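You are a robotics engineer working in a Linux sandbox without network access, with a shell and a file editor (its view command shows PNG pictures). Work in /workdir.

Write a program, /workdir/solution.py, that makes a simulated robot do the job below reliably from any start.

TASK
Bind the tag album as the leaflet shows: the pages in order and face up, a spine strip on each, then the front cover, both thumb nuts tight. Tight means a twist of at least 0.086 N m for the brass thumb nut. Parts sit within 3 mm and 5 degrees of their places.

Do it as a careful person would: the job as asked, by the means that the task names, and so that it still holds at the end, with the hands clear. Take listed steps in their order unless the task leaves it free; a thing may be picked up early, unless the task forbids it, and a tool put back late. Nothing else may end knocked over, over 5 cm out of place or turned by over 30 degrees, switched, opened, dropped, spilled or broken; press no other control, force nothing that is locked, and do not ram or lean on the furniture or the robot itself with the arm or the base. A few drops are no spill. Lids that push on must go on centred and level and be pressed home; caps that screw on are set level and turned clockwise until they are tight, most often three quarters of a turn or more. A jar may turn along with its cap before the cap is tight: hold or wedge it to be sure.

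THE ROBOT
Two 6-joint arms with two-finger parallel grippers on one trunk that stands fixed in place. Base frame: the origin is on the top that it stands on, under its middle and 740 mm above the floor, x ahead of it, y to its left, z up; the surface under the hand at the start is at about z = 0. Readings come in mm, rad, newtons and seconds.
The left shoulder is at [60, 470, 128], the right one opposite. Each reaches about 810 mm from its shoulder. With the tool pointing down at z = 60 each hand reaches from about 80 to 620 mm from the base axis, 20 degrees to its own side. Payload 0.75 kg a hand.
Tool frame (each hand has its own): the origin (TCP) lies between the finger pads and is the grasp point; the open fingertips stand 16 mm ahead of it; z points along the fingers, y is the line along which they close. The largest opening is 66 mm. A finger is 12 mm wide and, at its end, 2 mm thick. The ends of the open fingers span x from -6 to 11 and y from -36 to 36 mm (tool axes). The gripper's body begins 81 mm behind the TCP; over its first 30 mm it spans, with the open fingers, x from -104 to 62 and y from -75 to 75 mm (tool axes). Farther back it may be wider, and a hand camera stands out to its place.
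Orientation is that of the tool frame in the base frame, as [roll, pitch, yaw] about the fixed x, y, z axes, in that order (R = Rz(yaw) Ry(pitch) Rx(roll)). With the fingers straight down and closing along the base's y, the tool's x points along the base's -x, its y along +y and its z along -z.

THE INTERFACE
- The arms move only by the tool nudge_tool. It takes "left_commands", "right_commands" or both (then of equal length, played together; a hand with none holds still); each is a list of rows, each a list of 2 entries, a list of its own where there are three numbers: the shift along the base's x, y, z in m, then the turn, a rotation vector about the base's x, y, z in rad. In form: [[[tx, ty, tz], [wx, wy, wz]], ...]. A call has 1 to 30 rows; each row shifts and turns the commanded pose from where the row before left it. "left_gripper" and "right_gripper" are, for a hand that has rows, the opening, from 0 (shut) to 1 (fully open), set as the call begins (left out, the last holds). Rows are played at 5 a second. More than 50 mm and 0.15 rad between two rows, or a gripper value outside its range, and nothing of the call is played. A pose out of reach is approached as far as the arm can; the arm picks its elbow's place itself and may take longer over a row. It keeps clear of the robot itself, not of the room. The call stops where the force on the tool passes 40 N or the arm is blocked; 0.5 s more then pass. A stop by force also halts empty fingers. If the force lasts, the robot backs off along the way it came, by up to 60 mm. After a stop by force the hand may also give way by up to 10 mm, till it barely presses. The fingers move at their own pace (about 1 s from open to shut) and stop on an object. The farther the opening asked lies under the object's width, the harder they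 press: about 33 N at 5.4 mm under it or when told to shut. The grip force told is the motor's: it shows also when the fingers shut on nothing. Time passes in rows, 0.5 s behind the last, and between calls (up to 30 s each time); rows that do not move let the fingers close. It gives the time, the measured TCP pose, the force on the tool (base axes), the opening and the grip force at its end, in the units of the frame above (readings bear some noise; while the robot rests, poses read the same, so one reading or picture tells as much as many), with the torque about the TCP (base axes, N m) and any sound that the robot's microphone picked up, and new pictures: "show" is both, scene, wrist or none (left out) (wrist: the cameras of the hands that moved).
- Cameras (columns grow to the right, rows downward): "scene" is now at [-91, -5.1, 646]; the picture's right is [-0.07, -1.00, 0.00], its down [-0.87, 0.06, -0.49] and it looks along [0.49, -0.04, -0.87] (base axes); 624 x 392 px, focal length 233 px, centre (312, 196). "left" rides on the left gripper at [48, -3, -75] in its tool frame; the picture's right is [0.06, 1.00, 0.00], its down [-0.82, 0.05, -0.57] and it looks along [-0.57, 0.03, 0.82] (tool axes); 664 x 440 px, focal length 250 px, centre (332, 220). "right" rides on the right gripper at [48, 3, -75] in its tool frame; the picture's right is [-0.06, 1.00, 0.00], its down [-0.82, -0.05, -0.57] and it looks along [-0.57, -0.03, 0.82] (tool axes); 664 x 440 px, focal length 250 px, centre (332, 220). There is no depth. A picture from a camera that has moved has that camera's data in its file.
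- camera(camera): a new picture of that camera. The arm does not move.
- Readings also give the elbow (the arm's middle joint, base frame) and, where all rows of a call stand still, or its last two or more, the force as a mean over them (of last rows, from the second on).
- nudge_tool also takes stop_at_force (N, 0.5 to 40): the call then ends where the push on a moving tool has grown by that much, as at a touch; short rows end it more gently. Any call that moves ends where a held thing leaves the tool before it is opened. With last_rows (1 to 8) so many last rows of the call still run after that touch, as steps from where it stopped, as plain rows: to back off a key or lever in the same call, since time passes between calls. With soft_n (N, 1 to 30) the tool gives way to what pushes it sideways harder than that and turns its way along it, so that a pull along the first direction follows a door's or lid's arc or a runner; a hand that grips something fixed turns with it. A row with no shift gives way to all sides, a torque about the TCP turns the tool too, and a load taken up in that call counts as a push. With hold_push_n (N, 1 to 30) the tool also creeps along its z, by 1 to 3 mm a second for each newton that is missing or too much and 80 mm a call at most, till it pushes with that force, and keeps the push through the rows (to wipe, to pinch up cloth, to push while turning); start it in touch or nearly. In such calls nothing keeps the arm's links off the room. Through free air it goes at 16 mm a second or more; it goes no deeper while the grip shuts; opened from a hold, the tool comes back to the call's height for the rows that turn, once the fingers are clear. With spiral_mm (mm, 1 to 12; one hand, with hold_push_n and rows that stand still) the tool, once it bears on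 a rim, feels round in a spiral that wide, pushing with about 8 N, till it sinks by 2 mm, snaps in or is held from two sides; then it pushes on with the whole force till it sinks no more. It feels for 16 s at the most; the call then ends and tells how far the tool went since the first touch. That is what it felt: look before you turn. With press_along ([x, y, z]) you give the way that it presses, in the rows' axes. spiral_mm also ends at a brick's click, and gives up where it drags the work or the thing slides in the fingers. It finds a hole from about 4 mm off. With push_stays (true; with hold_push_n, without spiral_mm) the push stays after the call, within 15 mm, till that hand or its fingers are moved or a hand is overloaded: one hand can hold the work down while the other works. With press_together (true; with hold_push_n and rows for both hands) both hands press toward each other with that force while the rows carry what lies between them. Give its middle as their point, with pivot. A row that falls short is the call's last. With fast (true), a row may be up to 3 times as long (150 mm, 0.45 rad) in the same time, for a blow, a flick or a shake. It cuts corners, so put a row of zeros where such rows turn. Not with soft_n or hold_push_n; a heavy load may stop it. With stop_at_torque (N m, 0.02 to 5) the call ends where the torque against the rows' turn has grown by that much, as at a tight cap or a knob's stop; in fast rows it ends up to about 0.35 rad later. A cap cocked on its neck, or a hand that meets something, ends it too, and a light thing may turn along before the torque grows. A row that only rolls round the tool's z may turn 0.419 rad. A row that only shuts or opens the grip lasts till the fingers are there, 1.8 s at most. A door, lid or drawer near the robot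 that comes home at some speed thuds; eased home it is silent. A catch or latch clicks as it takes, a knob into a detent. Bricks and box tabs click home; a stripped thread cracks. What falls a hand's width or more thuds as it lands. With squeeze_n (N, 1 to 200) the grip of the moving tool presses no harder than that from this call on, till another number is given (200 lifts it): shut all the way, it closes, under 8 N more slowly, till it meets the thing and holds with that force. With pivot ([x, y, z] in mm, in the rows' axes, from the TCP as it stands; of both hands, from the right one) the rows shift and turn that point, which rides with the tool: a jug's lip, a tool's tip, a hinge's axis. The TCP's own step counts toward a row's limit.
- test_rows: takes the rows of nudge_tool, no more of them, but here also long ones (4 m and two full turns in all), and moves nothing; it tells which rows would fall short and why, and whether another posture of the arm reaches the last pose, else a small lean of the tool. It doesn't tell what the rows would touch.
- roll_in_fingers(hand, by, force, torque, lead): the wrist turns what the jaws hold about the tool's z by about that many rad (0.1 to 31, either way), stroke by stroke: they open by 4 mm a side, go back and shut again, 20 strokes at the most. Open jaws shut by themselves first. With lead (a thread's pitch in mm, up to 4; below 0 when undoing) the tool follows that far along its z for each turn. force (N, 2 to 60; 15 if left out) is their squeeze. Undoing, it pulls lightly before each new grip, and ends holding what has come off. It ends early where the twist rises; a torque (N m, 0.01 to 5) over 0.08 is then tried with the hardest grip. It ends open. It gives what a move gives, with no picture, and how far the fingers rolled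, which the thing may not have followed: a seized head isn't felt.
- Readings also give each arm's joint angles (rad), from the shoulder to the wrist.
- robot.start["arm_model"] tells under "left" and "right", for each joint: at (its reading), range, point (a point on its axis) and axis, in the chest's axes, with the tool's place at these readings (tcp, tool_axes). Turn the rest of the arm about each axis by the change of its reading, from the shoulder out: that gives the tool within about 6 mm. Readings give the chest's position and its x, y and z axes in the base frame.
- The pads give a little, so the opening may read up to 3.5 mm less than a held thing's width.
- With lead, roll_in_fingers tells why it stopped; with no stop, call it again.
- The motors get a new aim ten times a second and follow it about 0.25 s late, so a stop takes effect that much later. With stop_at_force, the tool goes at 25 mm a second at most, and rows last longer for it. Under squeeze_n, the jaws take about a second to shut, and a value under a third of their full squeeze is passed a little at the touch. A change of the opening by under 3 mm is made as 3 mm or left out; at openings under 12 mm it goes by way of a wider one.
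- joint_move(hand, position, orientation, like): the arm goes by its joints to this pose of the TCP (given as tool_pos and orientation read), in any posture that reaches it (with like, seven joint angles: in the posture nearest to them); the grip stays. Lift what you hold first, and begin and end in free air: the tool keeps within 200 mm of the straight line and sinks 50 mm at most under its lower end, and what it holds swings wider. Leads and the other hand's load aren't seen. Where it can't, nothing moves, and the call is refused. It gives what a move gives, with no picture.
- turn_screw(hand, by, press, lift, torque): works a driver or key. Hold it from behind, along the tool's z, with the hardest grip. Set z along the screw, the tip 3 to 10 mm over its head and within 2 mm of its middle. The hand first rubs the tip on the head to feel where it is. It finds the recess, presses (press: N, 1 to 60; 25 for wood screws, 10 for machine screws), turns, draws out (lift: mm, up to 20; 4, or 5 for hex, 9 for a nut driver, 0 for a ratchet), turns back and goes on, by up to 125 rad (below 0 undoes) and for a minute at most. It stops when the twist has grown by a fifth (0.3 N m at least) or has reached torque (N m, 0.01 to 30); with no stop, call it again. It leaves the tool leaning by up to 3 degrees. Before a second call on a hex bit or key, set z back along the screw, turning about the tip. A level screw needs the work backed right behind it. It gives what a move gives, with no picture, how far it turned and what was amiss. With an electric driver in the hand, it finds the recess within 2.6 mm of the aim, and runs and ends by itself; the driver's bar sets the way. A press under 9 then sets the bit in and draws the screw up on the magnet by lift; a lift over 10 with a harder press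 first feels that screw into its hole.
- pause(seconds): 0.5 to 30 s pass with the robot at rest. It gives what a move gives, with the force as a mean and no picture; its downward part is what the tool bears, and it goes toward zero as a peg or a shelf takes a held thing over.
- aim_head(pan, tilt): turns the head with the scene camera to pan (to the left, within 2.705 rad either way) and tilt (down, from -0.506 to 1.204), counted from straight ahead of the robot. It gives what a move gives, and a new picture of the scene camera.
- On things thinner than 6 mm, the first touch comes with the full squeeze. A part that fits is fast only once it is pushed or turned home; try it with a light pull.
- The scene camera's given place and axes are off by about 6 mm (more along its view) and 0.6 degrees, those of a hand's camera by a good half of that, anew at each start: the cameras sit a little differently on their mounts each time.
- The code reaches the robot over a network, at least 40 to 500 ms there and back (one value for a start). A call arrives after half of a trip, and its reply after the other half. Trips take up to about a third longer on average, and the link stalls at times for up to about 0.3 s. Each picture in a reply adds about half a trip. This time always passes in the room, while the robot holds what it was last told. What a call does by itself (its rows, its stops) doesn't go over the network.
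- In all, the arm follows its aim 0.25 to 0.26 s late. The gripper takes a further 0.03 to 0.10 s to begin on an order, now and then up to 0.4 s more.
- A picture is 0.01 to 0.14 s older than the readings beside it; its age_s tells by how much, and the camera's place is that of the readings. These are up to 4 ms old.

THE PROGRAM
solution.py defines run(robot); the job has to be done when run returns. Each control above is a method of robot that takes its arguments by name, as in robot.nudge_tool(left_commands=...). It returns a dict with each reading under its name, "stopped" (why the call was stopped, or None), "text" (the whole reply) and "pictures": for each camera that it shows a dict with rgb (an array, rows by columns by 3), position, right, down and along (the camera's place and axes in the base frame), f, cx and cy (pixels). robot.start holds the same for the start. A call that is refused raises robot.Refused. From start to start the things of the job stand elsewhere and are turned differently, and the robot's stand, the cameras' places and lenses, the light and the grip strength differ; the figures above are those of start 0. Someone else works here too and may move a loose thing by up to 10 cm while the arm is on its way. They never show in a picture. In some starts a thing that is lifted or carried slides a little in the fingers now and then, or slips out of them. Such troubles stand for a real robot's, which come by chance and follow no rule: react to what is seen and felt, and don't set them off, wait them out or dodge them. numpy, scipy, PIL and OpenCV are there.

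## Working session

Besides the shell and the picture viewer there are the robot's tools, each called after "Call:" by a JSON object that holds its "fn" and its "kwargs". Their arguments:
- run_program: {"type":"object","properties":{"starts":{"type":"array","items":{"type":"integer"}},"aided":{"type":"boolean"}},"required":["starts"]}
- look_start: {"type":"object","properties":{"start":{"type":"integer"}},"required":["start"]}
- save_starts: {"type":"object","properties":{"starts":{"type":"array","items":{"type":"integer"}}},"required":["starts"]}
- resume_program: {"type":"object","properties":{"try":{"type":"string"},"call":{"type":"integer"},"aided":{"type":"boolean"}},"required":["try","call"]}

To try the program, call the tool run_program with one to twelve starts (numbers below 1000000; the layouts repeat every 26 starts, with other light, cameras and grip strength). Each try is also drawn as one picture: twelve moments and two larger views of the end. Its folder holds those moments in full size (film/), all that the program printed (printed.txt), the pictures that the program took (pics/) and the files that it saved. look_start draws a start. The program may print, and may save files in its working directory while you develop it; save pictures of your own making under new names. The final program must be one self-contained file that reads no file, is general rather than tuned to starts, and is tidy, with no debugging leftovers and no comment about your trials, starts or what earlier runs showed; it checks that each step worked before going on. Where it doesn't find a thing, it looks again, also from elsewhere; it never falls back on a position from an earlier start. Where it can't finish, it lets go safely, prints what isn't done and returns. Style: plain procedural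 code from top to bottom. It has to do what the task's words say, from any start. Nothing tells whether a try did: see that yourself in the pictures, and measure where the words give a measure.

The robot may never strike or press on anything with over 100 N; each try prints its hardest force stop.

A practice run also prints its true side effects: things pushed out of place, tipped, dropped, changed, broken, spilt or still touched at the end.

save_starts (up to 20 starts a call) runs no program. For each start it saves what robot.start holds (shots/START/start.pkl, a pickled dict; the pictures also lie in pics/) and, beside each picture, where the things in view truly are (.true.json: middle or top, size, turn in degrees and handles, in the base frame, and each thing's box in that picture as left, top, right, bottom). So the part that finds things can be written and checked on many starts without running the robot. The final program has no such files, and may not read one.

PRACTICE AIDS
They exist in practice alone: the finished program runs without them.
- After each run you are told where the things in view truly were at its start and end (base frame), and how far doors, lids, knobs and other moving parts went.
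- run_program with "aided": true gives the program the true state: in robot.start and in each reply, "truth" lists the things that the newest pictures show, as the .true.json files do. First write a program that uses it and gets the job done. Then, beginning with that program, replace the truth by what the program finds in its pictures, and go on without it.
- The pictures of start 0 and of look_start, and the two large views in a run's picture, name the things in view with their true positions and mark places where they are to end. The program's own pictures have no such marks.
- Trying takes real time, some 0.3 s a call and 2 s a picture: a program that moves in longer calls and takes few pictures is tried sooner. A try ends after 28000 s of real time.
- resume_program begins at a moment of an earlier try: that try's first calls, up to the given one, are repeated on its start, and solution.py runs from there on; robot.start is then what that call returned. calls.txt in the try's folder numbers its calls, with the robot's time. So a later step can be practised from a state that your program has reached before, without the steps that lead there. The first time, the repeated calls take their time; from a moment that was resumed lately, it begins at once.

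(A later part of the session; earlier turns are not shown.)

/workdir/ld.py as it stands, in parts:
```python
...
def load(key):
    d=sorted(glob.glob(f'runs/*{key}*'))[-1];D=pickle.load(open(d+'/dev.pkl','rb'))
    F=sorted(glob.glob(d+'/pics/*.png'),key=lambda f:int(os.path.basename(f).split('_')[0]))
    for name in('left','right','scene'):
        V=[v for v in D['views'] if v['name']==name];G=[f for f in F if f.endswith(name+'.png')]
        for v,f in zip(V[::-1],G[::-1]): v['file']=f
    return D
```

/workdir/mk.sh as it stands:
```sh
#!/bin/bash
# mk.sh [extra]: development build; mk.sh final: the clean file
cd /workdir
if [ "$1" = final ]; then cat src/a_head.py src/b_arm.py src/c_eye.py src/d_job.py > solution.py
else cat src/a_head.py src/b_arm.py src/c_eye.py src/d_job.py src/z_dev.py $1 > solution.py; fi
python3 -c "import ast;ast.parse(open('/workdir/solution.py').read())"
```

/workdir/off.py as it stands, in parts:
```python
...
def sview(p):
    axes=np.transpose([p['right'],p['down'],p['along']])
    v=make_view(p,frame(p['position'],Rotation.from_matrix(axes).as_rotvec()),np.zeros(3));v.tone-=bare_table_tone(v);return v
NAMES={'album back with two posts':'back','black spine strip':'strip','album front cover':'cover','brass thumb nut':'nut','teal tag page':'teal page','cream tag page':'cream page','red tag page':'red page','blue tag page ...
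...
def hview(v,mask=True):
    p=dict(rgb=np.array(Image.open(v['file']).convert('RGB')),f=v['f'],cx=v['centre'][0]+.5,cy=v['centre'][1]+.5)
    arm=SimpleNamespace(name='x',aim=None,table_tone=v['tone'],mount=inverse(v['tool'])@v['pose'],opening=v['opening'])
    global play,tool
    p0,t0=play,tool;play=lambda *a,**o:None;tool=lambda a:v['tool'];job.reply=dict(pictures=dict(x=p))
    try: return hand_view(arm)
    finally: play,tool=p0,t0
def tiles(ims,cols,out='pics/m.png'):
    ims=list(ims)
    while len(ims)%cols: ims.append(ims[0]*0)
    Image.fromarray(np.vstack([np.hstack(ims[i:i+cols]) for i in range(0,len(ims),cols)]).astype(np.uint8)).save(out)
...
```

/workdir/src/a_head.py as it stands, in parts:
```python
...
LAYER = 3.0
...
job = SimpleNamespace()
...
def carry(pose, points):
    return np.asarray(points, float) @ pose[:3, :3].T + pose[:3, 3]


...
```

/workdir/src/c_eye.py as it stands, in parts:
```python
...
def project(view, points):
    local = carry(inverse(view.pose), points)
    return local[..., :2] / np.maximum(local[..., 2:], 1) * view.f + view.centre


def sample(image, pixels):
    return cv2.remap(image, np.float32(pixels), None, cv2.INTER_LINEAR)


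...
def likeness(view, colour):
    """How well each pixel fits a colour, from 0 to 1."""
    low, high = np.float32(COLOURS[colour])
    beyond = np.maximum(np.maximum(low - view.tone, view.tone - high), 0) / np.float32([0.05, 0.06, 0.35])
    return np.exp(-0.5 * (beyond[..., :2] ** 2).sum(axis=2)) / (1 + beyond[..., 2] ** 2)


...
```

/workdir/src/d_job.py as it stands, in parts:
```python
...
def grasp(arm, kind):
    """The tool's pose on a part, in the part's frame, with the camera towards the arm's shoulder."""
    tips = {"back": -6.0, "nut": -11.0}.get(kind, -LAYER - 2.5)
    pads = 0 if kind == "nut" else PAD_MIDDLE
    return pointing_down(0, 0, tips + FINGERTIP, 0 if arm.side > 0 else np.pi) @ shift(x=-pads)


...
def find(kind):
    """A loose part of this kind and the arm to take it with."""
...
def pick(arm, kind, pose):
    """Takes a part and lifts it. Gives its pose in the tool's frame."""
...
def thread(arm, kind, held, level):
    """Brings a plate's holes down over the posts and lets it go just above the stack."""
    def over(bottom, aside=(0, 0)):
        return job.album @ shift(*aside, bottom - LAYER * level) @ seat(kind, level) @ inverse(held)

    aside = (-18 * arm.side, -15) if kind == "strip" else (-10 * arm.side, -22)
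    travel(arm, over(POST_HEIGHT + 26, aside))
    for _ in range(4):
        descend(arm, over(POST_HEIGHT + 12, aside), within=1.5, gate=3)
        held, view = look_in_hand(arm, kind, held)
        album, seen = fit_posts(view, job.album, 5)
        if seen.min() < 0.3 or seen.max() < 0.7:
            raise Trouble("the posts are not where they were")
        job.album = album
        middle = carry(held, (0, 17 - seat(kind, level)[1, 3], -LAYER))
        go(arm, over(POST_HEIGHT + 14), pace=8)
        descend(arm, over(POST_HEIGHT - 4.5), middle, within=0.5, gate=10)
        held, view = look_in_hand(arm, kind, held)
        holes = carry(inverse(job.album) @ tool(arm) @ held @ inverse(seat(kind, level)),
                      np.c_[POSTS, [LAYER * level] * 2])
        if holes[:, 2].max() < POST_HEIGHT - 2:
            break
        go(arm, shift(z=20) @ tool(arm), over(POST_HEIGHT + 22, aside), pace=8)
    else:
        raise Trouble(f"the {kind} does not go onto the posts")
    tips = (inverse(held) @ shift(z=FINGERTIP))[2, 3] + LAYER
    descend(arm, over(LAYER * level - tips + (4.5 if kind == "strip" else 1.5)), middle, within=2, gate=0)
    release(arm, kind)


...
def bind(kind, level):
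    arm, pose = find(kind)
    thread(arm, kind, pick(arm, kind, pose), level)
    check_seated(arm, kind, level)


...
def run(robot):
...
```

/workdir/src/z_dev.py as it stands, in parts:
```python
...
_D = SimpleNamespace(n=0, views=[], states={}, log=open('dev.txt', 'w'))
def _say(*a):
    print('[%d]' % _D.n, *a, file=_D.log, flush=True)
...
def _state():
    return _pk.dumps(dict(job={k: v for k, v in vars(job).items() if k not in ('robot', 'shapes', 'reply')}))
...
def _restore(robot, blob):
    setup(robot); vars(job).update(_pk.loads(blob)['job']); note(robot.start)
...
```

```bash
cd /workdir && cat sh.py ld.py && ls runs/014_start3 && sed -n '/== bind \[strip 3/,/== bind \[red/p' runs/014_start3/dev.txt | cut -c1-200; python3 sh.py 014_ 236,404,454 1.0 2
```

```text
import sys,pickle,glob,cv2,numpy as np
# sh.py RUN n,n,n [scale] [cols] [crop]: pictures with the fitted models drawn in
from ld import load
D=load(sys.argv[1])
ns=[int(x) for x in sys.argv[2].split(',')];s=float(sys.argv[3]) if len(sys.argv)>3 else 1;cols=int(sys.argv[4]) if len(sys.argv)>4 else 2
crop=[int(x) for x in sys.argv[5].split(',')] if len(sys.argv)>5 else [0,0,664,440]
ims=[]
for v in D['views']:
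    if v['n'] not in ns: continue
    im=cv2.imread(v['file']);im=cv2.copyMakeBorder(im,0,440-im.shape[0],0,664-im.shape[1],0)
    im=cv2.resize(im[crop[1]:crop[3],crop[0]:crop[2]],None,fx=s,fy=s,interpolation=cv2.INTER_CUBIC)
    best={}
    for f in v['fits']:
        if f['share']>=best.get(f['colour'],dict(share=-1))['share']: best[f['colour']]=f
    for f in best.values():
        for p,o in zip(f['px'],f['shown']):
            if o: cv2.circle(im,tuple(np.round(((p-crop[:2]+.5)*s-.5)*8).astype(int).tolist()),5,(255,0,255) if f['colour']=='posts' else (0,255,0),-1,cv2.LINE_AA,3)
    cv2.putText(im,str(v['n'])+' '+' '.join('%s %.2f'%(c,f['share']) for c,f in best.items()),(3,12),0,.45,(255,255,0));ims.append(im)
while len(ims)%cols: ims.append(ims[0]*0)
cv2.imwrite('pics/m.png',np.vstack([np.hstack(ims[i:i+cols]) for i in range(0,len(ims),cols)]))
import pickle,glob,os
def load(key):
    d=sorted(glob.glob(f'runs/*{key}*'))[-1];D=pickle.load(open(d+'/dev.pkl','rb'))
    F=sorted(glob.glob(d+'/pics/*.png'),key=lambda f:int(os.path.basename(f).split('_')[0]))
    for name in('left','right','scene'):
        V=[v for v in D['views'] if v['name']==name];G=[f for f in F if f.endswith(name+'.png')]
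        for v,f in zip(V[::-1],G[::-1]): v['file']=f
    return D
calls.txt
dev.pkl
dev.txt
film
film.png
pics
printed.txt
solution.py
[194] == bind [strip 3]
[198]   measure strip [(328.4 -446.7 12.3 | -0.17 -1.30 91.51) 0.91]
[200]   measure strip [(327.5 -447.0 14.7 | -0.38 0.43 91.14) 0.87]
[208]   descend True z 25.2 [0.12 0.4  0.09] [ 0.59 -0.2  -0.5 ] F [1.4, -1.2, 1.0]
[211]   fit black 0.84 [-0.03 -0.09  0.32] [ 0.34  0.18 -0.35]
[211]   held strip (2.4 0.1 9.2 | -179.46 -0.77 0.35) opening 15.0 grip 15.4
[216]   descend True z 69.2 [-0.98  1.02  0.71] [0.25 0.   0.31] F [0.4, -0.7, 2.0]
[217]   fit black 0.83 [ 0.16 -0.02  0.35] [ 0.26 -0.2  -0.01]
[217]   held strip (2.6 0.1 8.9 | -179.20 -0.57 0.36) opening 15.0 grip 16.3
[217]   posts [1.05 1.51] [ 1.45 -0.54  1.2 ] 0.15
[227]   descend True z 53.5 [-0.56  0.35  0.89] [ 0.14  0.52 -0.21] F [0.8, 0.5, 3.1]
[228]   fit black 0.82 [0.51 0.01 0.24] [ 0.98  0.12 -0.  ]
[228]   held strip (3.1 0.1 8.6 | -178.22 -0.69 0.36) opening 15.0 grip 15.5
[232]   descend True z 39.7 [ 0.3  -0.02 -0.05] [-0.06  0.36  0.69] F [-0.5, -0.8, 4.5]
[236]   posts [1.38 1.59] [-0.14  0.19  0.  ] 0.08
[236]   fit black 0.83 [-1.35 -0.07  7.23] [-0.87 -4.63 -0.4 ]
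[236] == bind [red page 4]
```

View /workdir/pics/m.png

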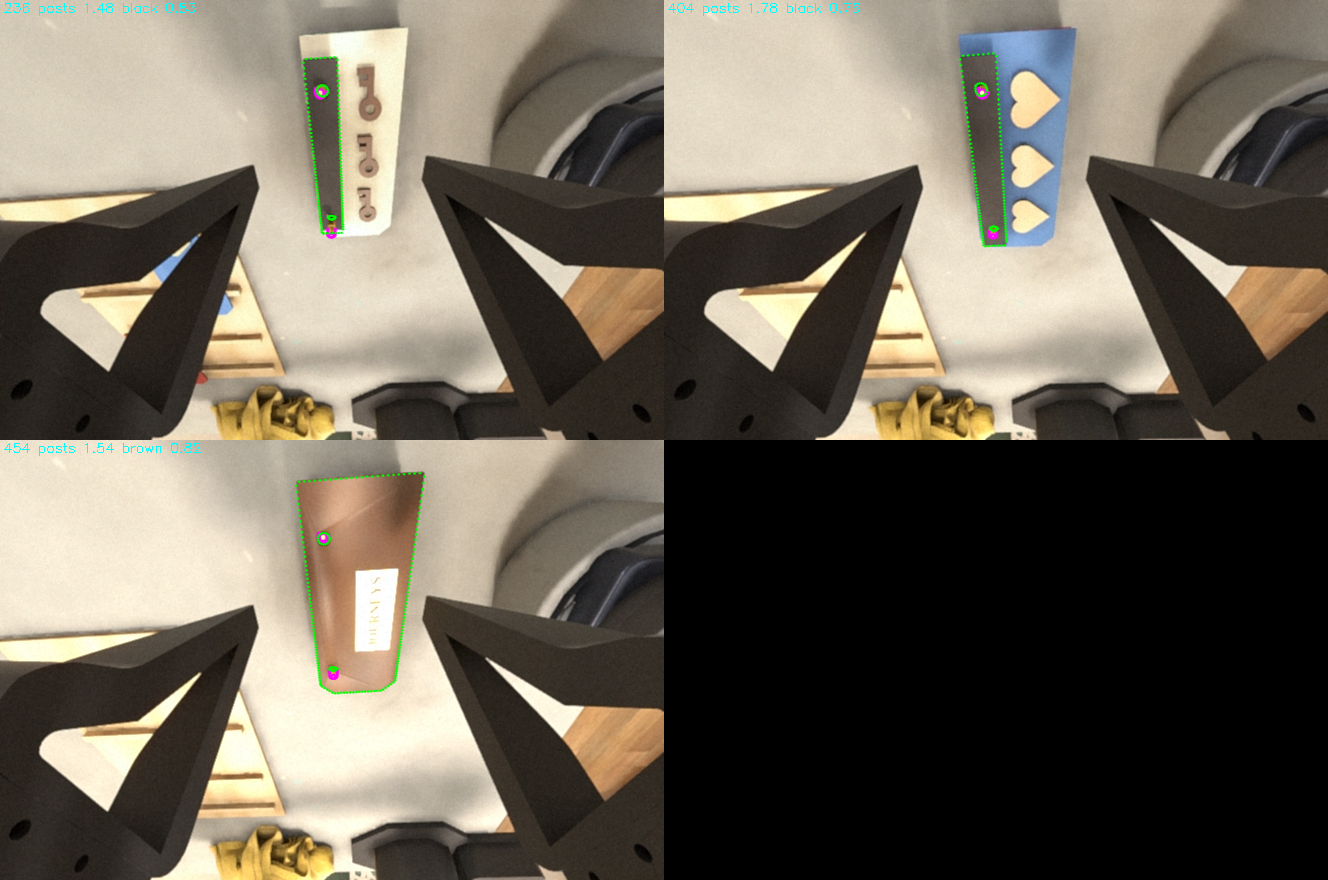

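```bash
cd /workdir && head -12 runs/014_start3/calls.txt | cut -c1-160; tail -3 runs/014_start3/calls.txt | cut -c1-160; grep -n "==\|held\|descend" runs/014_start3/dev.txt | cut -c1-150 | sed -n 1,200p | grep -v "z 69\|z 7[0-9]" | tail -52; python3 -c "
from ld import load
D=load('014_');print(D['states'].keys(),[len(v) for v in D['states'].values()])"
```

```text
1 1.2 s aim_head
2 7.9 s nudge_tool
3 12.4 s nudge_tool
4 19.0 s nudge_tool
5 21.0 s nudge_tool
6 27.4 s nudge_tool
7 28.1 s nudge_tool
8 34.4 s nudge_tool
9 40.5 s nudge_tool
10 41.3 s nudge_tool
11 47.5 s nudge_tool
12 47.6 s camera
454 723.2 s nudge_tool
455 724.5 s nudge_tool
456 731.1 s nudge_tool
88:[151]   descend True z 33.7 [-0.43  0.39  2.78] [ 0.22  0.04 -1.3 ] F [0.7, 1.4, 2.7]
91:[155] == bind [cream page 2]
95:[168]   descend True z 29.9 [-0.27 -0.57  1.05] [ 0.33  0.15 -0.44] F [0.4, 0.1, 2.1]
97:[171]   held cream page (3.8 -0.1 9.9 | -179.15 -0.26 -179.69) opening 53.1 grip 16.0
100:[176]   held cream page (3.7 -0.0 9.9 | -179.46 -0.35 -179.74) opening 53.1 grip 15.8
102:[186]   descend True z 53.8 [-0.28  0.    0.17] [-0.28  0.24 -0.35] F [0.0, -0.1, 1.6]
104:[187]   held cream page (3.7 0.0 10.0 | -179.60 -0.33 -179.76) opening 53.1 grip 15.4
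105:[190]   descend True z 32.8 [ 0.   -1.87  0.83] [-0.04  0.15 -0.46] F [0.7, -1.8, 1.1]
108:[194] == bind [strip 3]
111:[208]   descend True z 25.2 [0.12 0.4  0.09] [ 0.59 -0.2  -0.5 ] F [1.4, -1.2, 1.0]
113:[211]   held strip (2.4 0.1 9.2 | -179.46 -0.77 0.35) opening 15.0 grip 15.4
116:[217]   held strip (2.6 0.1 8.9 | -179.20 -0.57 0.36) opening 15.0 grip 16.3
118:[227]   descend True z 53.5 [-0.56  0.35  0.89] [ 0.14  0.52 -0.21] F [0.8, 0.5, 3.1]
120:[228]   held strip (3.1 0.1 8.6 | -178.22 -0.69 0.36) opening 15.0 grip 15.5
121:[232]   descend True z 39.7 [ 0.3  -0.02 -0.05] [-0.06  0.36  0.69] F [-0.5, -0.8, 4.5]
124:[236] == bind [red page 4]
128:[249]   descend True z 30.0 [-0.11  0.04 -0.67] [ 0.08  0.16 -0.06] F [0.6, 1.1, 2.3]
130:[252]   held red page (2.7 0.0 11.3 | -179.72 0.27 -179.91) opening 53.1 grip 16.1
133:[260]   held red page (2.7 0.0 11.3 | -179.64 0.30 -179.93) opening 53.1 grip 15.9
135:[274]   descend True z 55.1 [-0.84 -0.53  0.58] [ 0.13 -0.07 -0.5 ] F [1.3, -7.5, -2.5]
137:[275]   held red page (2.3 0.0 11.4 | -179.93 0.03 -179.92) opening 53.1 grip 16.2
138:[277]   descend True z 38.8 [-1.25 -0.78  1.3 ] [-0.37 -0.24 -0.55] F [-0.8, 0.0, 2.8]
141:[281] == bind [strip 5]
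144:[295]   descend True z 25.4 [0.7  0.72 0.05] [ 0.42 -0.29 -0.69] F [0.5, -0.3, 2.3]
146:[298]   held strip (2.4 0.1 8.8 | -178.37 -0.70 0.44) opening 15.4 grip 15.1
147:[303]   descend True z 68.8 [ 1.72 -1.32  0.46] [0.27 0.06 0.45] F [0.1, 1.2, 1.5]
149:[304]   held strip (2.7 0.1 8.3 | -178.48 -0.41 0.43) opening 15.4 grip 15.9
151:[315]   descend True z 52.7 [-0.49  0.6   0.53] [-0.21 -0.08  0.05] F [0.0, -0.2, 1.7]
153:[316]   held strip (3.1 0.1 8.2 | -178.37 -0.56 0.37) opening 15.4 grip 15.9
154:[318]   descend True z 45.4 [-0.68 -0.31  0.01] [-0.36  0.04 -0.04] F [-0.1, 1.2, 1.9]
157:[322] == bind [blue page 6]
161:[336]   descend True z 28.9 [ 0.93 -1.22  1.94] [ 0.01 -0.44 -0.09] F [-2.9, 3.8, -0.2]
163:[339]   held blue page (2.9 -0.0 8.6 | -178.90 -0.15 -179.98) opening 53.1 grip 16.1
164:[347]   descend True z 68.6 [ 0.52 -0.07  0.95] [-0.11  0.4  -0.08] F [0.8, -0.1, 2.4]
166:[348]   held blue page (3.1 -0.0 8.5 | -178.82 -0.09 -179.96) opening 53.1 grip 15.8
168:[358]   descend True z 51.7 [-0.42  0.22  0.19] [-0.   -0.04  0.05] F [0.2, -1.0, 2.0]
170:[359]   held blue page (2.8 -0.0 8.7 | -179.00 -0.11 -180.00) opening 53.1 grip 16.1
171:[361]   descend True z 44.2 [-0.06 -0.51  0.32] [ 0.08 -0.21 -0.03] F [0.2, -0.2, 1.3]
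174:[365] == bind [strip 7]
177:[378]   descend True z 27.1 [1.92 0.61 0.71] [ 0.15 -0.06  0.02] F [-4.3, -0.4, 0.0]
179:[381]   held strip (1.6 0.1 9.8 | -179.62 -0.56 0.28) opening 15.4 grip 15.4
182:[387]   held strip (1.8 0.1 9.2 | -179.82 -0.01 0.33) opening 15.4 grip 15.8
184:[398]   descend True z 54.5 [-0.89 -0.31 -0.07] [-0.    0.08 -0.1 ] F [0.3, 0.3, 2.4]
186:[399]   held strip (1.7 0.1 9.2 | -179.21 -0.12 0.26) opening 15.4 grip 15.2
187:[400]   descend True z 52.3 [-0.85  0.21  0.58] [-0.25  0.7  -0.26] F [-0.3, 2.8, 1.5]
190:[404] == bind [cover 8]
195:[421]   descend True z 27.8 [ 0.31 -0.26  0.34] [-0.27  0.1   0.03] F [1.0, 0.7, 3.1]
197:[424]   held cover (4.3 0.1 9.2 | -179.66 -0.25 0.11) opening 53.1 grip 15.9
200:[430]   held cover (4.7 0.0 8.9 | -179.43 -0.30 0.15) opening 53.1 grip 16.0
202:[445]   descend True z 54.2 [-0.28 -0.35  0.51] [-0.03 -0.23  0.25] F [0.3, 1.8, 2.3]
204:[446]   held cover (4.9 0.1 9.0 | -179.44 -0.60 0.14) opening 53.1 grip 15.8
205:[450]   descend True z 52.3 [-0.31  0.3  -0.23] [-0.33 -0.24  0.24] F [-0.5, 2.2, 8.5]
dict_keys([11, 69, 111, 155, 194, 236, 281, 322, 365, 404, 456]) [3061, 6618, 6791, 6960, 7148, 7148, 7319, 7319, 7491, 7491, 7659]
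```

```bash
cd /workdir && cat > mkexp.py <<'EOF'
import sys,base64,zlib,subprocess,pickle,glob
# mkexp.py RUNKEY CALL file.py : dev build that restores the job's state of that call and runs file's _go(robot)
d=sorted(glob.glob(f'runs/*{sys.argv[1]}*'))[-1];D=pickle.load(open(d+'/dev.pkl','rb'))
n=int(sys.argv[2]);blob=base64.b64encode(zlib.compress(D['states'][n])).decode()
open('/tmp/extra.py','w').write(open(sys.argv[3]).read()+f'''
def _experiment(robot):
    import base64, zlib
    _D.n = {n}
    _restore(robot, zlib.decompress(base64.b64decode("{blob}")))
    _go(robot)
''')
subprocess.run(['./mk.sh','/tmp/extra.py']);print(d)
EOF
python3 - <<'EOF'
import re
s=open('/workdir/src/d_job.py').read()
s=s.replace('tips = {"back": -6.0, "nut": -11.0}.get(kind, -LAYER - 2.5)','tips = {"back": -6.0, "nut": -9.5}.get(kind, -LAYER - 1.7)')
s=s.replace('(4.5 if kind == "strip" else 1.5)','(1.2 if kind == "strip" else 0)')
open('/workdir/src/d_job.py','w').write(s)
s=open('/workdir/src/z_dev.py').read()
s+='''
def _mark(label=''):
    _D.states[_D.n] = _state(); _say('== mark', label)
def _truth(*keys):
    for t in job.reply.get('truth', []):
        if any(k in str(t.get('name')) for k in keys): _say('   truth', {k: v for k, v in t.items() if k != 'box'})
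'''
open('/workdir/src/z_dev.py','w').write(s)
EOF
cat shots/3/pics/000_scene.true.json | python3 -c "
import json,sys
d=json.load(sys.stdin)
for t in (d if isinstance(d,list) else d.get('things',d)): print(t)" | cut -c1-260
cat > src/e1.py <<'EOF'
def _go(robot):
    bind("strip", 7); bind("cover", 8)
    _mark('plates done')
    arm, pose = find("nut")
    _truth('nut')
    _mark('nut found')
    held = pick(arm, "nut", pose)
    _truth('nut')
    _mark('nut held')
EOF
python3 mkexp.py 014_ 365 src/e1.py
```

```text
{'name': 'album back with two posts', 'centre': [347.0, -69.0, 23.0], 'size': [130.0, 54.0, 45.0], 'yaw': 34.0, 'tilt': 0, 'foot_top_z': [0.0, 45.0], 'box': [282, 210, 327, 249]}
{'name': 'black spine strip', 'centre': [281.0, -448.0, 16.0], 'size': [112.0, 16.0, 3.0], 'yaw': -90.0, 'tilt': 0, 'foot_top_z': [14.0, 17.0], 'box': [420, 220, 459, 231]}
{'name': 'teal tag page', 'centre': [388.0, 90.0, 17.0], 'size': [130.0, 54.0, 6.0], 'yaw': -90.0, 'tilt': 0, 'foot_top_z': [14.0, 20.0], 'box': [223, 212, 270, 234]}
{'name': 'black spine strip', 'centre': [323.0, -448.0, 16.0], 'size': [112.0, 16.0, 3.0], 'yaw': -90.0, 'tilt': 0, 'foot_top_z': [14.0, 17.0], 'box': [414, 208, 452, 219]}
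{'name': 'cream tag page', 'centre': [302.0, 250.0, 17.0], 'size': [130.0, 54.0, 6.0], 'yaw': -90.0, 'tilt': 0, 'foot_top_z': [14.0, 20.0], 'box': [158, 246, 212, 273]}
{'name': 'black spine strip', 'centre': [365.0, -448.0, 16.0], 'size': [112.0, 16.0, 3.0], 'yaw': -90.0, 'tilt': 0, 'foot_top_z': [14.0, 17.0], 'box': [408, 198, 445, 207]}
{'name': 'red tag page', 'centre': [388.0, 250.0, 17.0], 'size': [130.0, 54.0, 6.0], 'yaw': -90.0, 'tilt': 0, 'foot_top_z': [14.0, 20.0], 'box': [163, 220, 213, 243]}
{'name': 'black spine strip', 'centre': [407.0, -448.0, 16.0], 'size': [112.0, 16.0, 3.0], 'yaw': -90.0, 'tilt': 0, 'foot_top_z': [14.0, 17.0], 'box': [403, 188, 438, 197]}
{'name': 'blue tag page', 'centre': [302.0, 90.0, 17.0], 'size': [130.0, 54.0, 6.0], 'yaw': -90.0, 'tilt': 0, 'foot_top_z': [14.0, 20.0], 'box': [223, 237, 273, 262]}
{'name': 'album front cover', 'centre': [386.0, -288.0, 16.0], 'size': [130.0, 54.0, 4.0], 'yaw': -90.0, 'tilt': 0, 'foot_top_z': [14.0, 18.0], 'box': [351, 194, 397, 215]}
{'name': 'brass thumb nut', 'centre': [295.0, -256.0, 13.0], 'size': [25.0, 25.0, 13.0], 'yaw': -90.0, 'tilt': 0, 'foot_top_z': [6.0, 19.0], 'box': [368, 227, 378, 236]}
{'name': 'brass thumb nut', 'centre': [296.0, -320.0, 13.0], 'size': [25.0, 25.0, 13.0], 'yaw': -90.0, 'tilt': 0, 'foot_top_z': [6.0, 19.0], 'box': [390, 223, 400, 233]}
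{'name': 'tag page board', 'centre': [345.0, 170.0, 7.0], 'size': [310.0, 180.0, 14.0], 'yaw': -90.0, 'tilt': 0, 'foot_top_z': [0.0, 14.0], 'box': [154, 208, 278, 283]}
{'name': 'tag album leaflet', 'centre': [602.0, -108.0, 133.0], 'size': [420.0, 193.0, 265.0], 'yaw': -99.0, 'tilt': 0, 'foot_top_z': [0.0, 265.0], 'box': [228, 86, 374, 188]}
{'name': 'album parts board', 'centre': [344.0, -368.0, 7.0], 'size': [310.0, 180.0, 14.0], 'yaw': -90.0, 'tilt': 0, 'foot_top_z': [0.0, 14.0], 'box': [345, 185, 467, 249]}
runs/014_start3
```

Call:
{"fn": "resume_program", "kwargs": {"try": "014_start3", "call": 365, "aided": true}}

```text
start 3: the program ran to its end; ended at 694 s after 64 calls; force stops 0; side effects: none; picture: runs/015_start3/film.png
truly, at the start (base frame, mm): album back with two posts middle [347.0, -69.0, 23.0], turned 34.0 degrees; black spine strip middle [281.0, -448.0, 16.0], turned -90.0 degrees; teal tag page middle [388.0, 90.0, 17.0], turned -90.0 degrees; black spine strip middle [323.0, -448.0, 16.0], turned -90.0 degrees; cream tag page middle [302.0, 250.0, 17.0], turned -90.0 degrees; black spine strip middle [365.0, -448.0, 16.0], turned -90.0 degrees; red tag page middle [388.0, 250.0, 17.0], turned -90.0 degrees; black spine strip middle [407.0, -448.0, 16.0], turned -90.0 degrees; blue tag page middle [302.0, 90.0, 17.0], turned -90.0 degrees; album front cover middle [386.0, -288.0, 16.0], turned -90.0 degrees; brass thumb nut middle [295.0, -256.0, 13.0], turned -90.0 degrees; brass thumb nut middle [296.0, -320.0, 13.0], turned -90.0 degrees; tag page board middle [345.0, 170.0, 7.0], turned -90.0 degrees; tag album leaflet middle [602.0, -108.0, 133.0], turned -99.0 degrees; album parts board middle [344.0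, -368.0, 7.0], turned -90.0 degrees
truly, at the end (base frame, mm): album back with two posts middle [149.0, -6.0, 23.0], turned -91.0 degrees; teal tag page middle [149.0, -6.0, 12.0], turned -90.0 degrees; red tag page middle [149.0, -6.0, 24.0], turned -90.0 degrees; black spine strip middle [166.0, -6.0, 31.0], turned -91.0 degrees; blue tag page middle [149.0, -6.0, 30.0], turned -91.0 degrees; album front cover middle [364.0, -289.0, 16.0], turned -90.0 degrees; brass thumb nut middle [295.0, -256.0, 13.0], turned -90.0 degrees; brass thumb nut middle [295.0, -320.0, 13.0], turned -90.0 degrees; album parts board middle [344.0, -368.0, 7.0], turned -90.0 degrees; rumpled yellow t-shirt middle [290.0, 474.0, 28.0], its own corners (two of the hem, then the upper outer ends) [[227.0, 492.0, 2.0], [256.0, 405.0, 2.0], [286.0, 378.0, 1.0], [246.0, 556.0, 1.0]], the middle of its top edge [389.0, 453.0, 2.0], 20% lying open; tag album leaflet middle [602.0, -108.0, 133.0], turned -99.0 degrees; tag page board middle [345.0, 170.0, 7.0], turned -90.0 degrees; red ribbon reel middle [625.0, -550.0, 12.0], turned -90.0 degrees; napkin middle [300.0, -653.0, 20.0], its own corners [[291.0, -565.0, 1.0], [278.0, -635.0, 6.0], [290.0, -757.0, 1.0], [381.0, -593.0, 1.0]], 24% lying open; pad of kraft card middle [645.0, 470.0, 9.0], turned -83.0 degrees
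strip: off by [-0.   0.4 -1.5] mm, [-1.3  0.7 -0.4] degrees, fit 0.90
7, in look_in_hand
    raise Trouble(f"the {kind} is not in the hand")
<run_path>.Trouble: the cover is not in the hand
```

```bash
cd /workdir && cut -c1-170 runs/015_start3/dev.txt | head -40; cat runs/015_start3/printed.txt | head; python3 -c "
from ld import load
D=load('015_');print([(v['n'],v['name']) for v in D['views']])"
```

```text
[365] == bind [strip 7]
[369]   measure strip [(412.2 -445.6 14.3 | 1.87 -0.71 91.35) 0.88]
[371]   measure strip [(411.7 -445.9 15.3 | 0.81 0.10 91.08) 0.82]
[379]   descend True z 26.6 [0.35 0.21 0.52] [-0.12  0.4   0.27] F [0.2, -0.5, 0.5]
[382]   fit black 0.85 [-0.13 -0.05  0.17] [ 0.02  0.42 -0.34]
[382]   held strip (2.5 0.1 10.0 | 179.51 -0.31 0.35) opening 15.4 grip 15.2
[387]   descend True z 70.0 [ 0.16 -0.43 -0.3 ] [-0.41  0.44  0.01] F [0.7, -1.8, 0.2]
[388]   fit black 0.88 [ 0.43 -0.02  0.86] [ 0.81 -0.7  -0.05]
[388]   held strip (2.9 0.1 9.2 | -179.69 0.39 0.39) opening 15.4 grip 15.6
[388]   posts [0.97 1.6 ] [0.57 0.04 1.5 ] -0.94
[402]   descend True z 54.2 [0.05 0.75 0.22] [-0.04  0.13 -0.14] F [-0.1, 2.1, 1.7]
[403]   fit black 0.82 [-0.9   0.01 -0.43] [ 0.3  -0.14  0.04]
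[403]   held strip (2.0 0.1 9.6 | -179.38 0.54 0.35) opening 15.4 grip 15.5
[405]   descend True z 48.7 [ 0.02 -0.33 -0.4 ] [ 0.16  0.32 -0.16] F [0.7, 1.0, 3.9]
[409]   posts [1.81 1.67] [0.22 0.05 0.  ] 0.63
[409]   fit black 0.90 [-0.04  0.44 -1.48] [-1.27  0.66 -0.43]
[409] == bind [cover 8]
[412] survey cover [(371, -284)]
[414]   measure cover [(390.5 -295.1 21.1 | 8.66 -0.11 91.22) 0.63]
[417]   measure cover [(390.3 -285.7 16.9 | 0.82 0.01 -88.80) 0.86]
[420]   measure cover [(391.6 -295.5 23.2 | -1.69 2.81 -89.34) 0.65]
[427]   descend True z 34.7 [-0.18  0.52 -0.37] [ 0.14  0.19 -0.46] F [0.8, 0.8, 1.3]
[429] look_in_hand TROUBLE the cover is not in the hand
[429] pick TROUBLE the cover is not in the hand
[429] bind TROUBLE the cover is not in the hand
[429] Traceback (most recent call last):
  File "solution.py", line 949, in run
    try: (globals().get('_experiment') or _run)(_Robot(robot))
         ~~~~~~~~~~~~~~~~~~~~~~~~~~~~~~~~~~~~~~^^^^^^^^^^^^^^^
  File "solution.py", line 975, in _experiment
    _go(robot)
    ~~~^^^^^^^
  File "solution.py", line 962, in _go
    bind("strip", 7); bind("cover", 8)
                      ~~~~^^^^^^^^^^^^
  File "solution.py", line 914, in g
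    try: r = f(*a, **o)
             ~^^^^^^^^^
  File "solution.py", line 857, in bind
    thread(arm, kind, pick(arm, kind, pose), level)
strip: off by [-0.   0.4 -1.5] mm, [-1.3  0.7 -0.4] degrees, fit 0.90
7, in look_in_hand
    raise Trouble(f"the {kind} is not in the hand")
<run_path>.Trouble: the cover is not in the hand

[(369, 'right'), (371, 'right'), (382, 'right'), (388, 'right'), (403, 'right'), (409, 'right'), (412, 'scene'), (414, 'right'), (417, 'right'), (420, 'right')]
```

View /workdir/runs/015_start3/film.png

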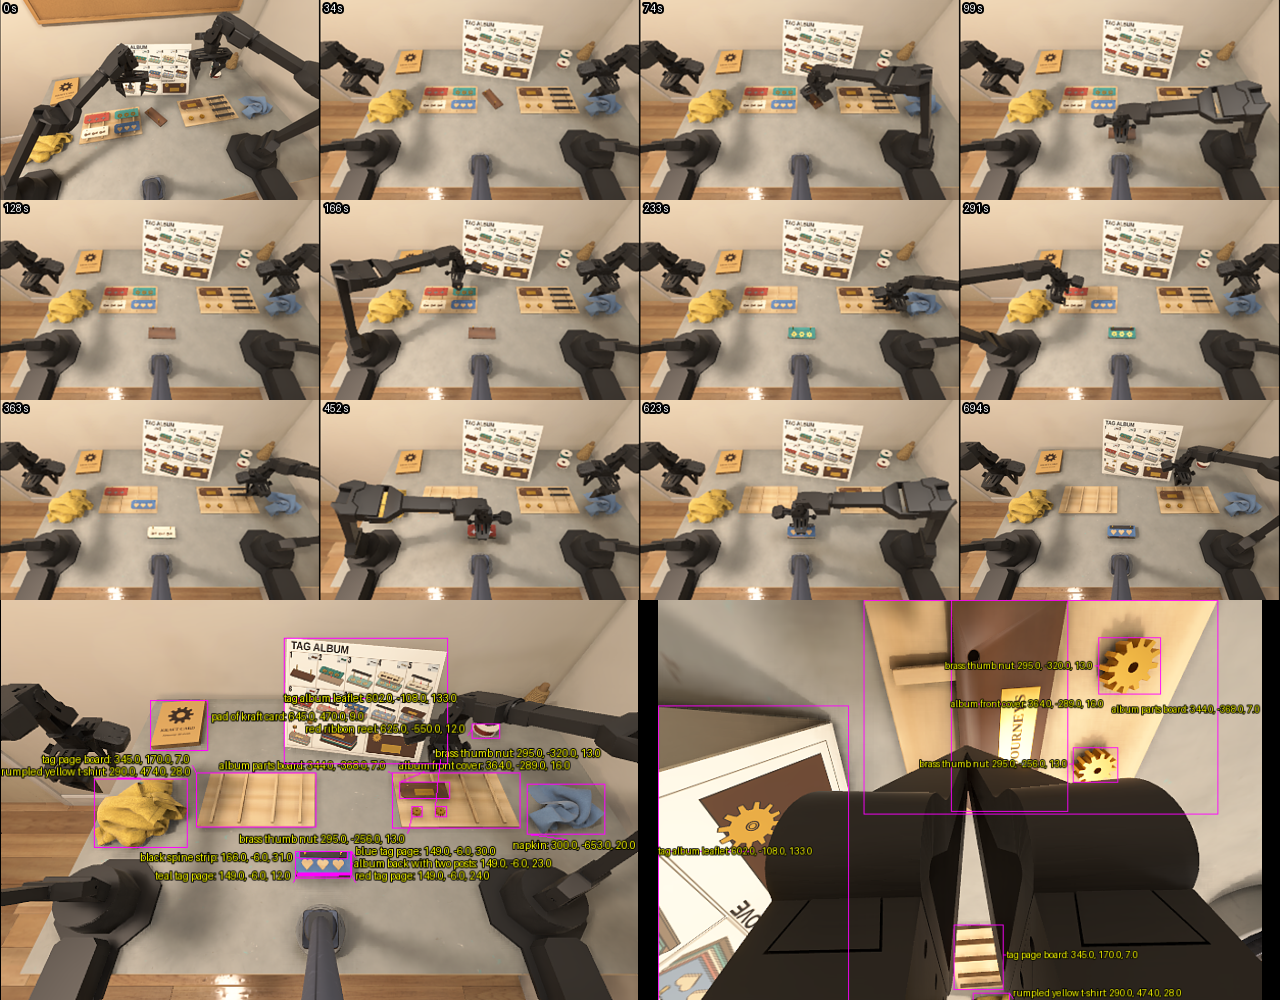

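```bash
cd /workdir && python3 sh.py 015_ 414,417,420 1.0 2; cat off.py
```

```text
import pickle,json,glob,sys,os
from PIL import Image
exec(open('src/a_head.py').read()+open('src/b_arm.py').read()+open('src/c_eye.py').read())
np.set_printoptions(precision=2,suppress=True,linewidth=170)
SH=make_shapes()
def sview(p):
    axes=np.transpose([p['right'],p['down'],p['along']])
    v=make_view(p,frame(p['position'],Rotation.from_matrix(axes).as_rotvec()),np.zeros(3));v.tone-=bare_table_tone(v);return v
NAMES={'album back with two posts':'back','black spine strip':'strip','album front cover':'cover','brass thumb nut':'nut','teal tag page':'teal page','cream tag page':'cream page','red tag page':'red page','blue tag page':'blue page'}
from ld import load
def hview(v,mask=True):
    p=dict(rgb=np.array(Image.open(v['file']).convert('RGB')),f=v['f'],cx=v['centre'][0]+.5,cy=v['centre'][1]+.5)
    arm=SimpleNamespace(name='x',aim=None,table_tone=v['tone'],mount=inverse(v['tool'])@v['pose'],opening=v['opening'])
    global play,tool
    p0,t0=play,tool;play=lambda *a,**o:None;tool=lambda a:v['tool'];job.reply=dict(pictures=dict(x=p))
    try: return hand_view(arm)
    finally: play,tool=p0,t0
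def tiles(ims,cols,out='pics/m.png'):
    ims=list(ims)
    while len(ims)%cols: ims.append(ims[0]*0)
    Image.fromarray(np.vstack([np.hstack(ims[i:i+cols]) for i in range(0,len(ims),cols)]).astype(np.uint8)).save(out)
def crop(view,c,r,s,pts=(),txt=''):
    M=np.array([[s,0,r*s-c[0]*s],[0,s,r*s-c[1]*s]]);im=np.clip(cv2.warpAffine(view.rgb,M,(2*r*s,2*r*s),flags=cv2.INTER_CUBIC),0,255).astype(np.uint8)
    for p in pts: cv2.circle(im,tuple(np.round((M@[*p,1])*8).astype(int).tolist()),8,(0,0,255),-1,cv2.LINE_AA,3)
    cv2.putText(im,txt,(2,11),0,.4,(0,255,0));return im
```

View /workdir/pics/m.png

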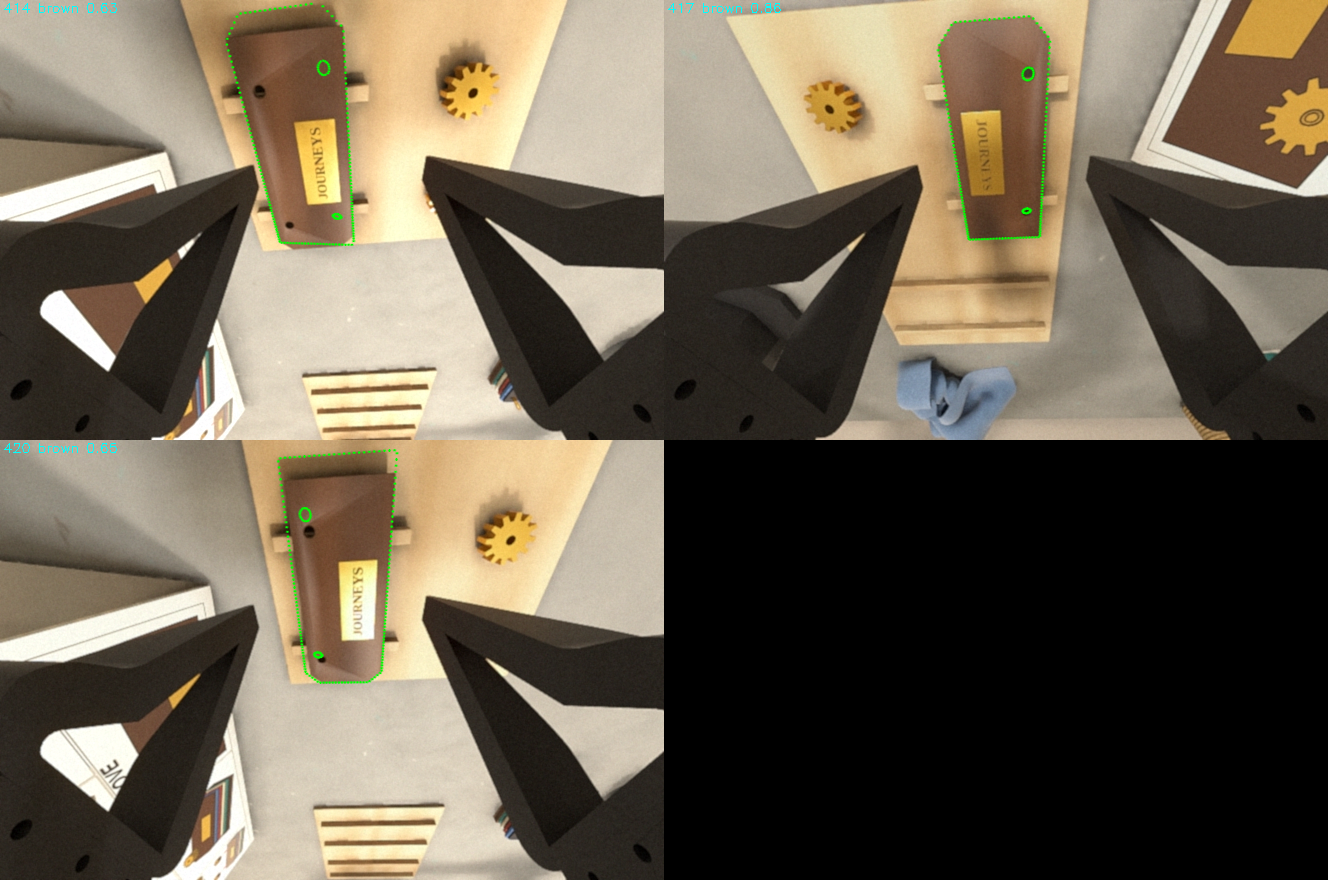

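```bash
cd /workdir && cat > /tmp/a.py <<'EOF'
exec(open('off.py').read())
D=load('015_')
V={v['n']:v for v in D['views']}
v=hview(V[420])
for y in range(2,60,3): print(y, v.rgb[y,335], v.tone[y,335], '%.2f'%likeness(v,'brown')[y,335])
ims=[]
for n in (414,417,420):
    v=hview(V[n]); ims.append(np.dstack([likeness(v,'brown')*255]*3))
tiles(ims,2)
EOF
python3 /tmp/a.py
```

```text
2 [201. 163. 116.] [ 0.14 -0.22 -0.14] 0.10
5 [196. 159. 112.] [ 0.14 -0.23 -0.16] 0.10
8 [196. 160. 114.] [ 0.13 -0.22 -0.15] 0.09
11 [190. 153. 107.] [ 0.14 -0.23 -0.2 ] 0.13
14 [149. 122.  81.] [ 0.14 -0.26 -0.41] 0.20
17 [119.  94.  59.] [ 0.17 -0.3  -0.65] 0.70
20 [112.  85.  54.] [ 0.19 -0.29 -0.73] 0.95
23 [113.  87.  59.] [ 0.18 -0.25 -0.72] 0.90
26 [103.  80.  52.] [ 0.18 -0.28 -0.81] 0.94
29 [84. 63. 38.] [ 0.2 -0.3 -1. ] 1.00
32 [68. 52. 31.] [ 0.19 -0.31 -1.2 ] 0.98
35 [60. 39. 24.] [ 0.3  -0.28 -1.37] 1.00
38 [123.  86.  62.] [ 0.27 -0.19 -0.76] 0.99
41 [126.  87.  63.] [ 0.29 -0.18 -0.73] 0.96
44 [121.  82.  57.] [ 0.29 -0.21 -0.76] 0.99
47 [121.  84.  59.] [ 0.28 -0.2  -0.75] 0.98
50 [126.  89.  65.] [ 0.27 -0.18 -0.71] 0.93
53 [129.  87.  63.] [ 0.29 -0.18 -0.71] 0.94
56 [128.  89.  67.] [ 0.27 -0.15 -0.7 ] 0.92
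59 [133.  95.  70.] [ 0.25 -0.16 -0.64] 0.83
```

View /workdir/pics/m.png

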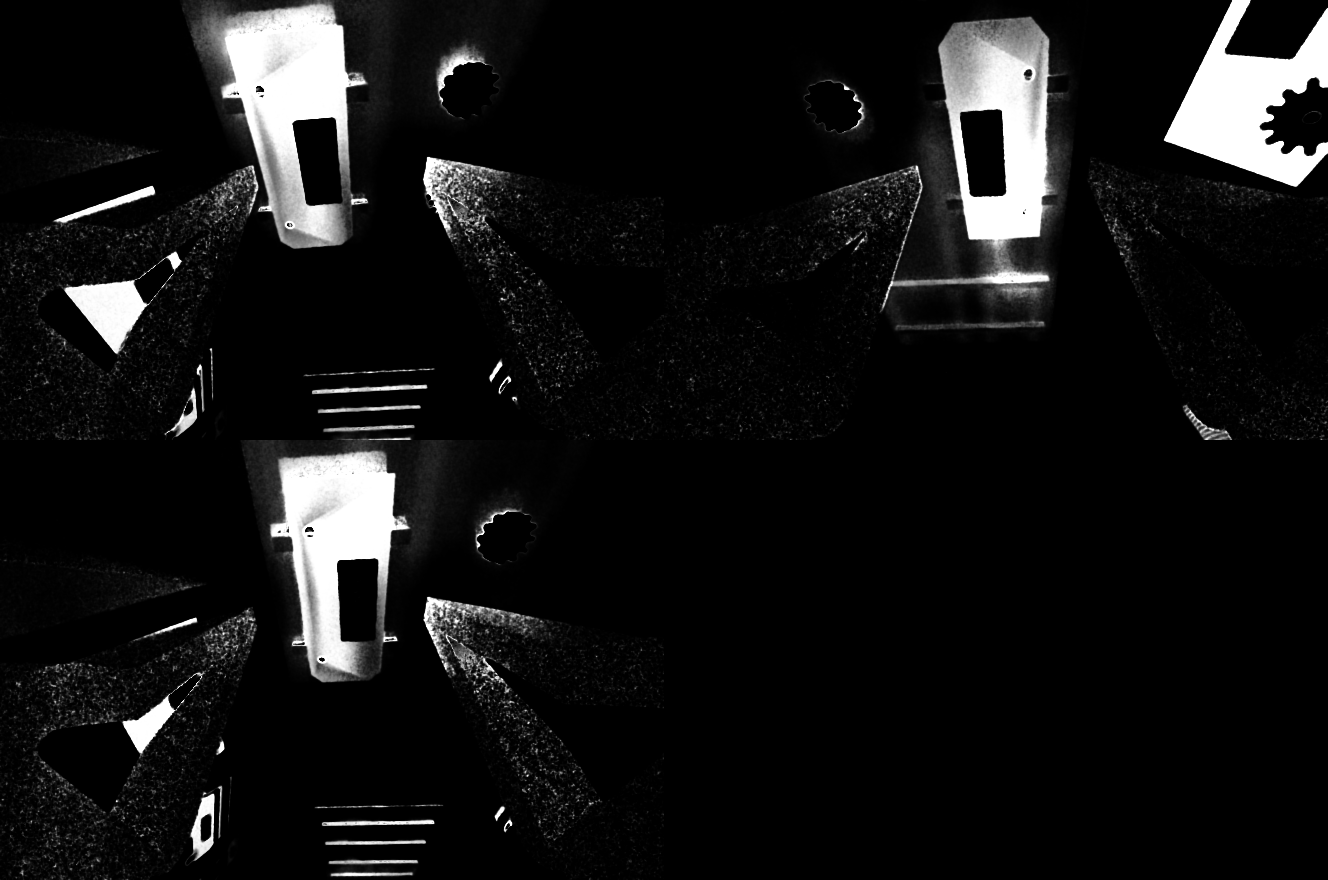

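```bash
cd /workdir && cat > /tmp/a.py <<'EOF'
exec(open('off.py').read())
# tones inside fitted brown parts, over the stored runs
import glob
for d in sorted(glob.glob('runs/*/dev.pkl')):
    key=d.split('/')[1]
    try: D=load(key)
    except Exception as e: continue
    T=[]
    for v in D['views']:
        if v['name']=='scene' or 'file' not in v or v.get('tool') is None: continue
        F=[f for f in v['fits'] if f['colour']=='brown' and f['share']>.8]
        if not F: continue
        h=hview(v);f=max(F,key=lambda f:f['share'])
        pts=np.array([(x,y,0) for x in np.linspace(-55,60,12) for y in (-24,24)]+[(x,y,0) for x in (-61,61) for y in np.linspace(-15,15,5)])
        px=project(h,carry(f['pose'],pts));ok=sample(h.clear,px[None])[0]>.99
        T.append(sample(h.tone,px[None])[0][ok])
    if T: T=np.vstack(T);print(key,len(T),np.percentile(T,[3,20,50,80,97],axis=0).T.round(2).tolist())
T=[]
for s in range(26):
    st=pickle.load(open(f'shots/{s}/start.pkl','rb'));v=sview(st['pictures']['scene'])
    tr=json.load(open(f'shots/{s}/pics/000_scene.true.json'));tr=tr if isinstance(tr,list) else tr['things']
    L=likeness(v,'brown')
    for t in tr:
        if NAMES.get(t['name']) in('back',):
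            l,u,r,b=t['box'];m=L[u:b,l:r]>.5
            if m.sum()>30:T.append(np.median(v.tone[u:b,l:r][m],axis=0))
print(np.percentile(T,[0,20,50,80,100],axis=0).T)
EOF
python3 /tmp/a.py
```

```text
012_start3 519 [[0.13, 0.18, 0.24, 0.3, 0.34], [-0.31, -0.21, -0.14, -0.09, -0.04], [-1.01, -0.72, -0.53, -0.36, -0.17]]
013_start3 511 [[0.13, 0.18, 0.24, 0.29, 0.34], [-0.32, -0.21, -0.14, -0.08, -0.04], [-0.96, -0.7, -0.52, -0.35, -0.19]]
014_start3 611 [[0.13, 0.18, 0.24, 0.29, 0.34], [-0.3, -0.21, -0.14, -0.09, -0.04], [-1.17, -0.75, -0.52, -0.36, -0.17]]
015_start3 34 [[0.17, 0.22, 0.28, 0.31, 0.33], [-0.27, -0.23, -0.21, -0.11, -0.06], [-1.15, -0.97, -0.87, -0.55, -0.43]]
[[ 0.23  0.25  0.27  0.28  0.29]
 [-0.23 -0.21 -0.18 -0.16 -0.14]
 [-0.91 -0.86 -0.76 -0.7  -0.61]]
```

```bash
cd /workdir && cat > /tmp/a.py <<'EOF'
exec(open('off.py').read())
import glob
for d in sorted(glob.glob('runs/*/dev.pkl')):
    key=d.split('/')[1]
    try: D=load(key)
    except Exception as e: continue
    T=[]
    for v in D['views']:
        if v['name']=='scene' or 'file' not in v or v.get('tool') is None: continue
        F=[f for f in v['fits'] if f['colour']=='brown' and f['share']>.8]
        if not F: continue
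        h=hview(v);f=max(F,key=lambda f:f['share'])
        pts=np.array([(x,y,0) for x in np.linspace(-55,60,12) for y in (-24,24)]+[(x,y,0) for x in (-61,61) for y in np.linspace(-15,15,5)])
        px=project(h,carry(f['pose'],pts));ok=sample(h.clear,px[None])[0]>.99
        T.append(sample(h.tone,px[None])[0][ok])
    if T: T=np.vstack(T);print(key,len(T),np.percentile(T[:,0]+T[:,1],[3,20,50,80,97]))
T=[];W=[]
for s in range(26):
    st=pickle.load(open(f'shots/{s}/start.pkl','rb'));v=sview(st['pictures']['scene'])
    tr=json.load(open(f'shots/{s}/pics/000_scene.true.json'));tr=tr if isinstance(tr,list) else tr['things']
    L=likeness(v,'brown')
    for t in tr:
        l,u,r,b=t['box'];x=v.tone[u:b,l:r]
        if NAMES.get(t['name']) in('back',):
            m=L[u:b,l:r]>.5
            if m.sum()>30:T.append(np.median(x[m][:,0]+x[m][:,1]))
        if t['name']=='album parts board':
            m=(x[...,1]<-.1)&(x[...,2]>0)
            if m.sum()>30:W.append(np.median(x[m][:,0]+x[m][:,1]))
print(np.sort(T),np.sort(W))
EOF
python3 /tmp/a.py
```

```text
012_start3 519 [0.01 0.07 0.09 0.11 0.13]
013_start3 511 [-0.03  0.07  0.09  0.11  0.13]
014_start3 611 [0.01 0.07 0.09 0.11 0.13]
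015_start3 34 [0.04 0.07 0.08 0.1  0.11]
[0.06 0.06 0.06 0.07 0.07 0.07 0.07 0.08 0.08 0.08 0.08 0.08 0.08 0.08 0.08 0.08 0.08 0.08 0.09 0.09 0.09 0.09 0.09 0.09 0.09 0.1 ] [-0.21 -0.1  -0.09 -0.09 -0.09 -0.09 -0.09 -0.09 -0.09 -0.08 -0.08 -0.08 -0.08 -0.08 -0.08 -0.08 -0.08 -0.08 -0.08 -0.08 -0.08 -0.08 -0.08 -0.07 -0.07 -0.07]
```

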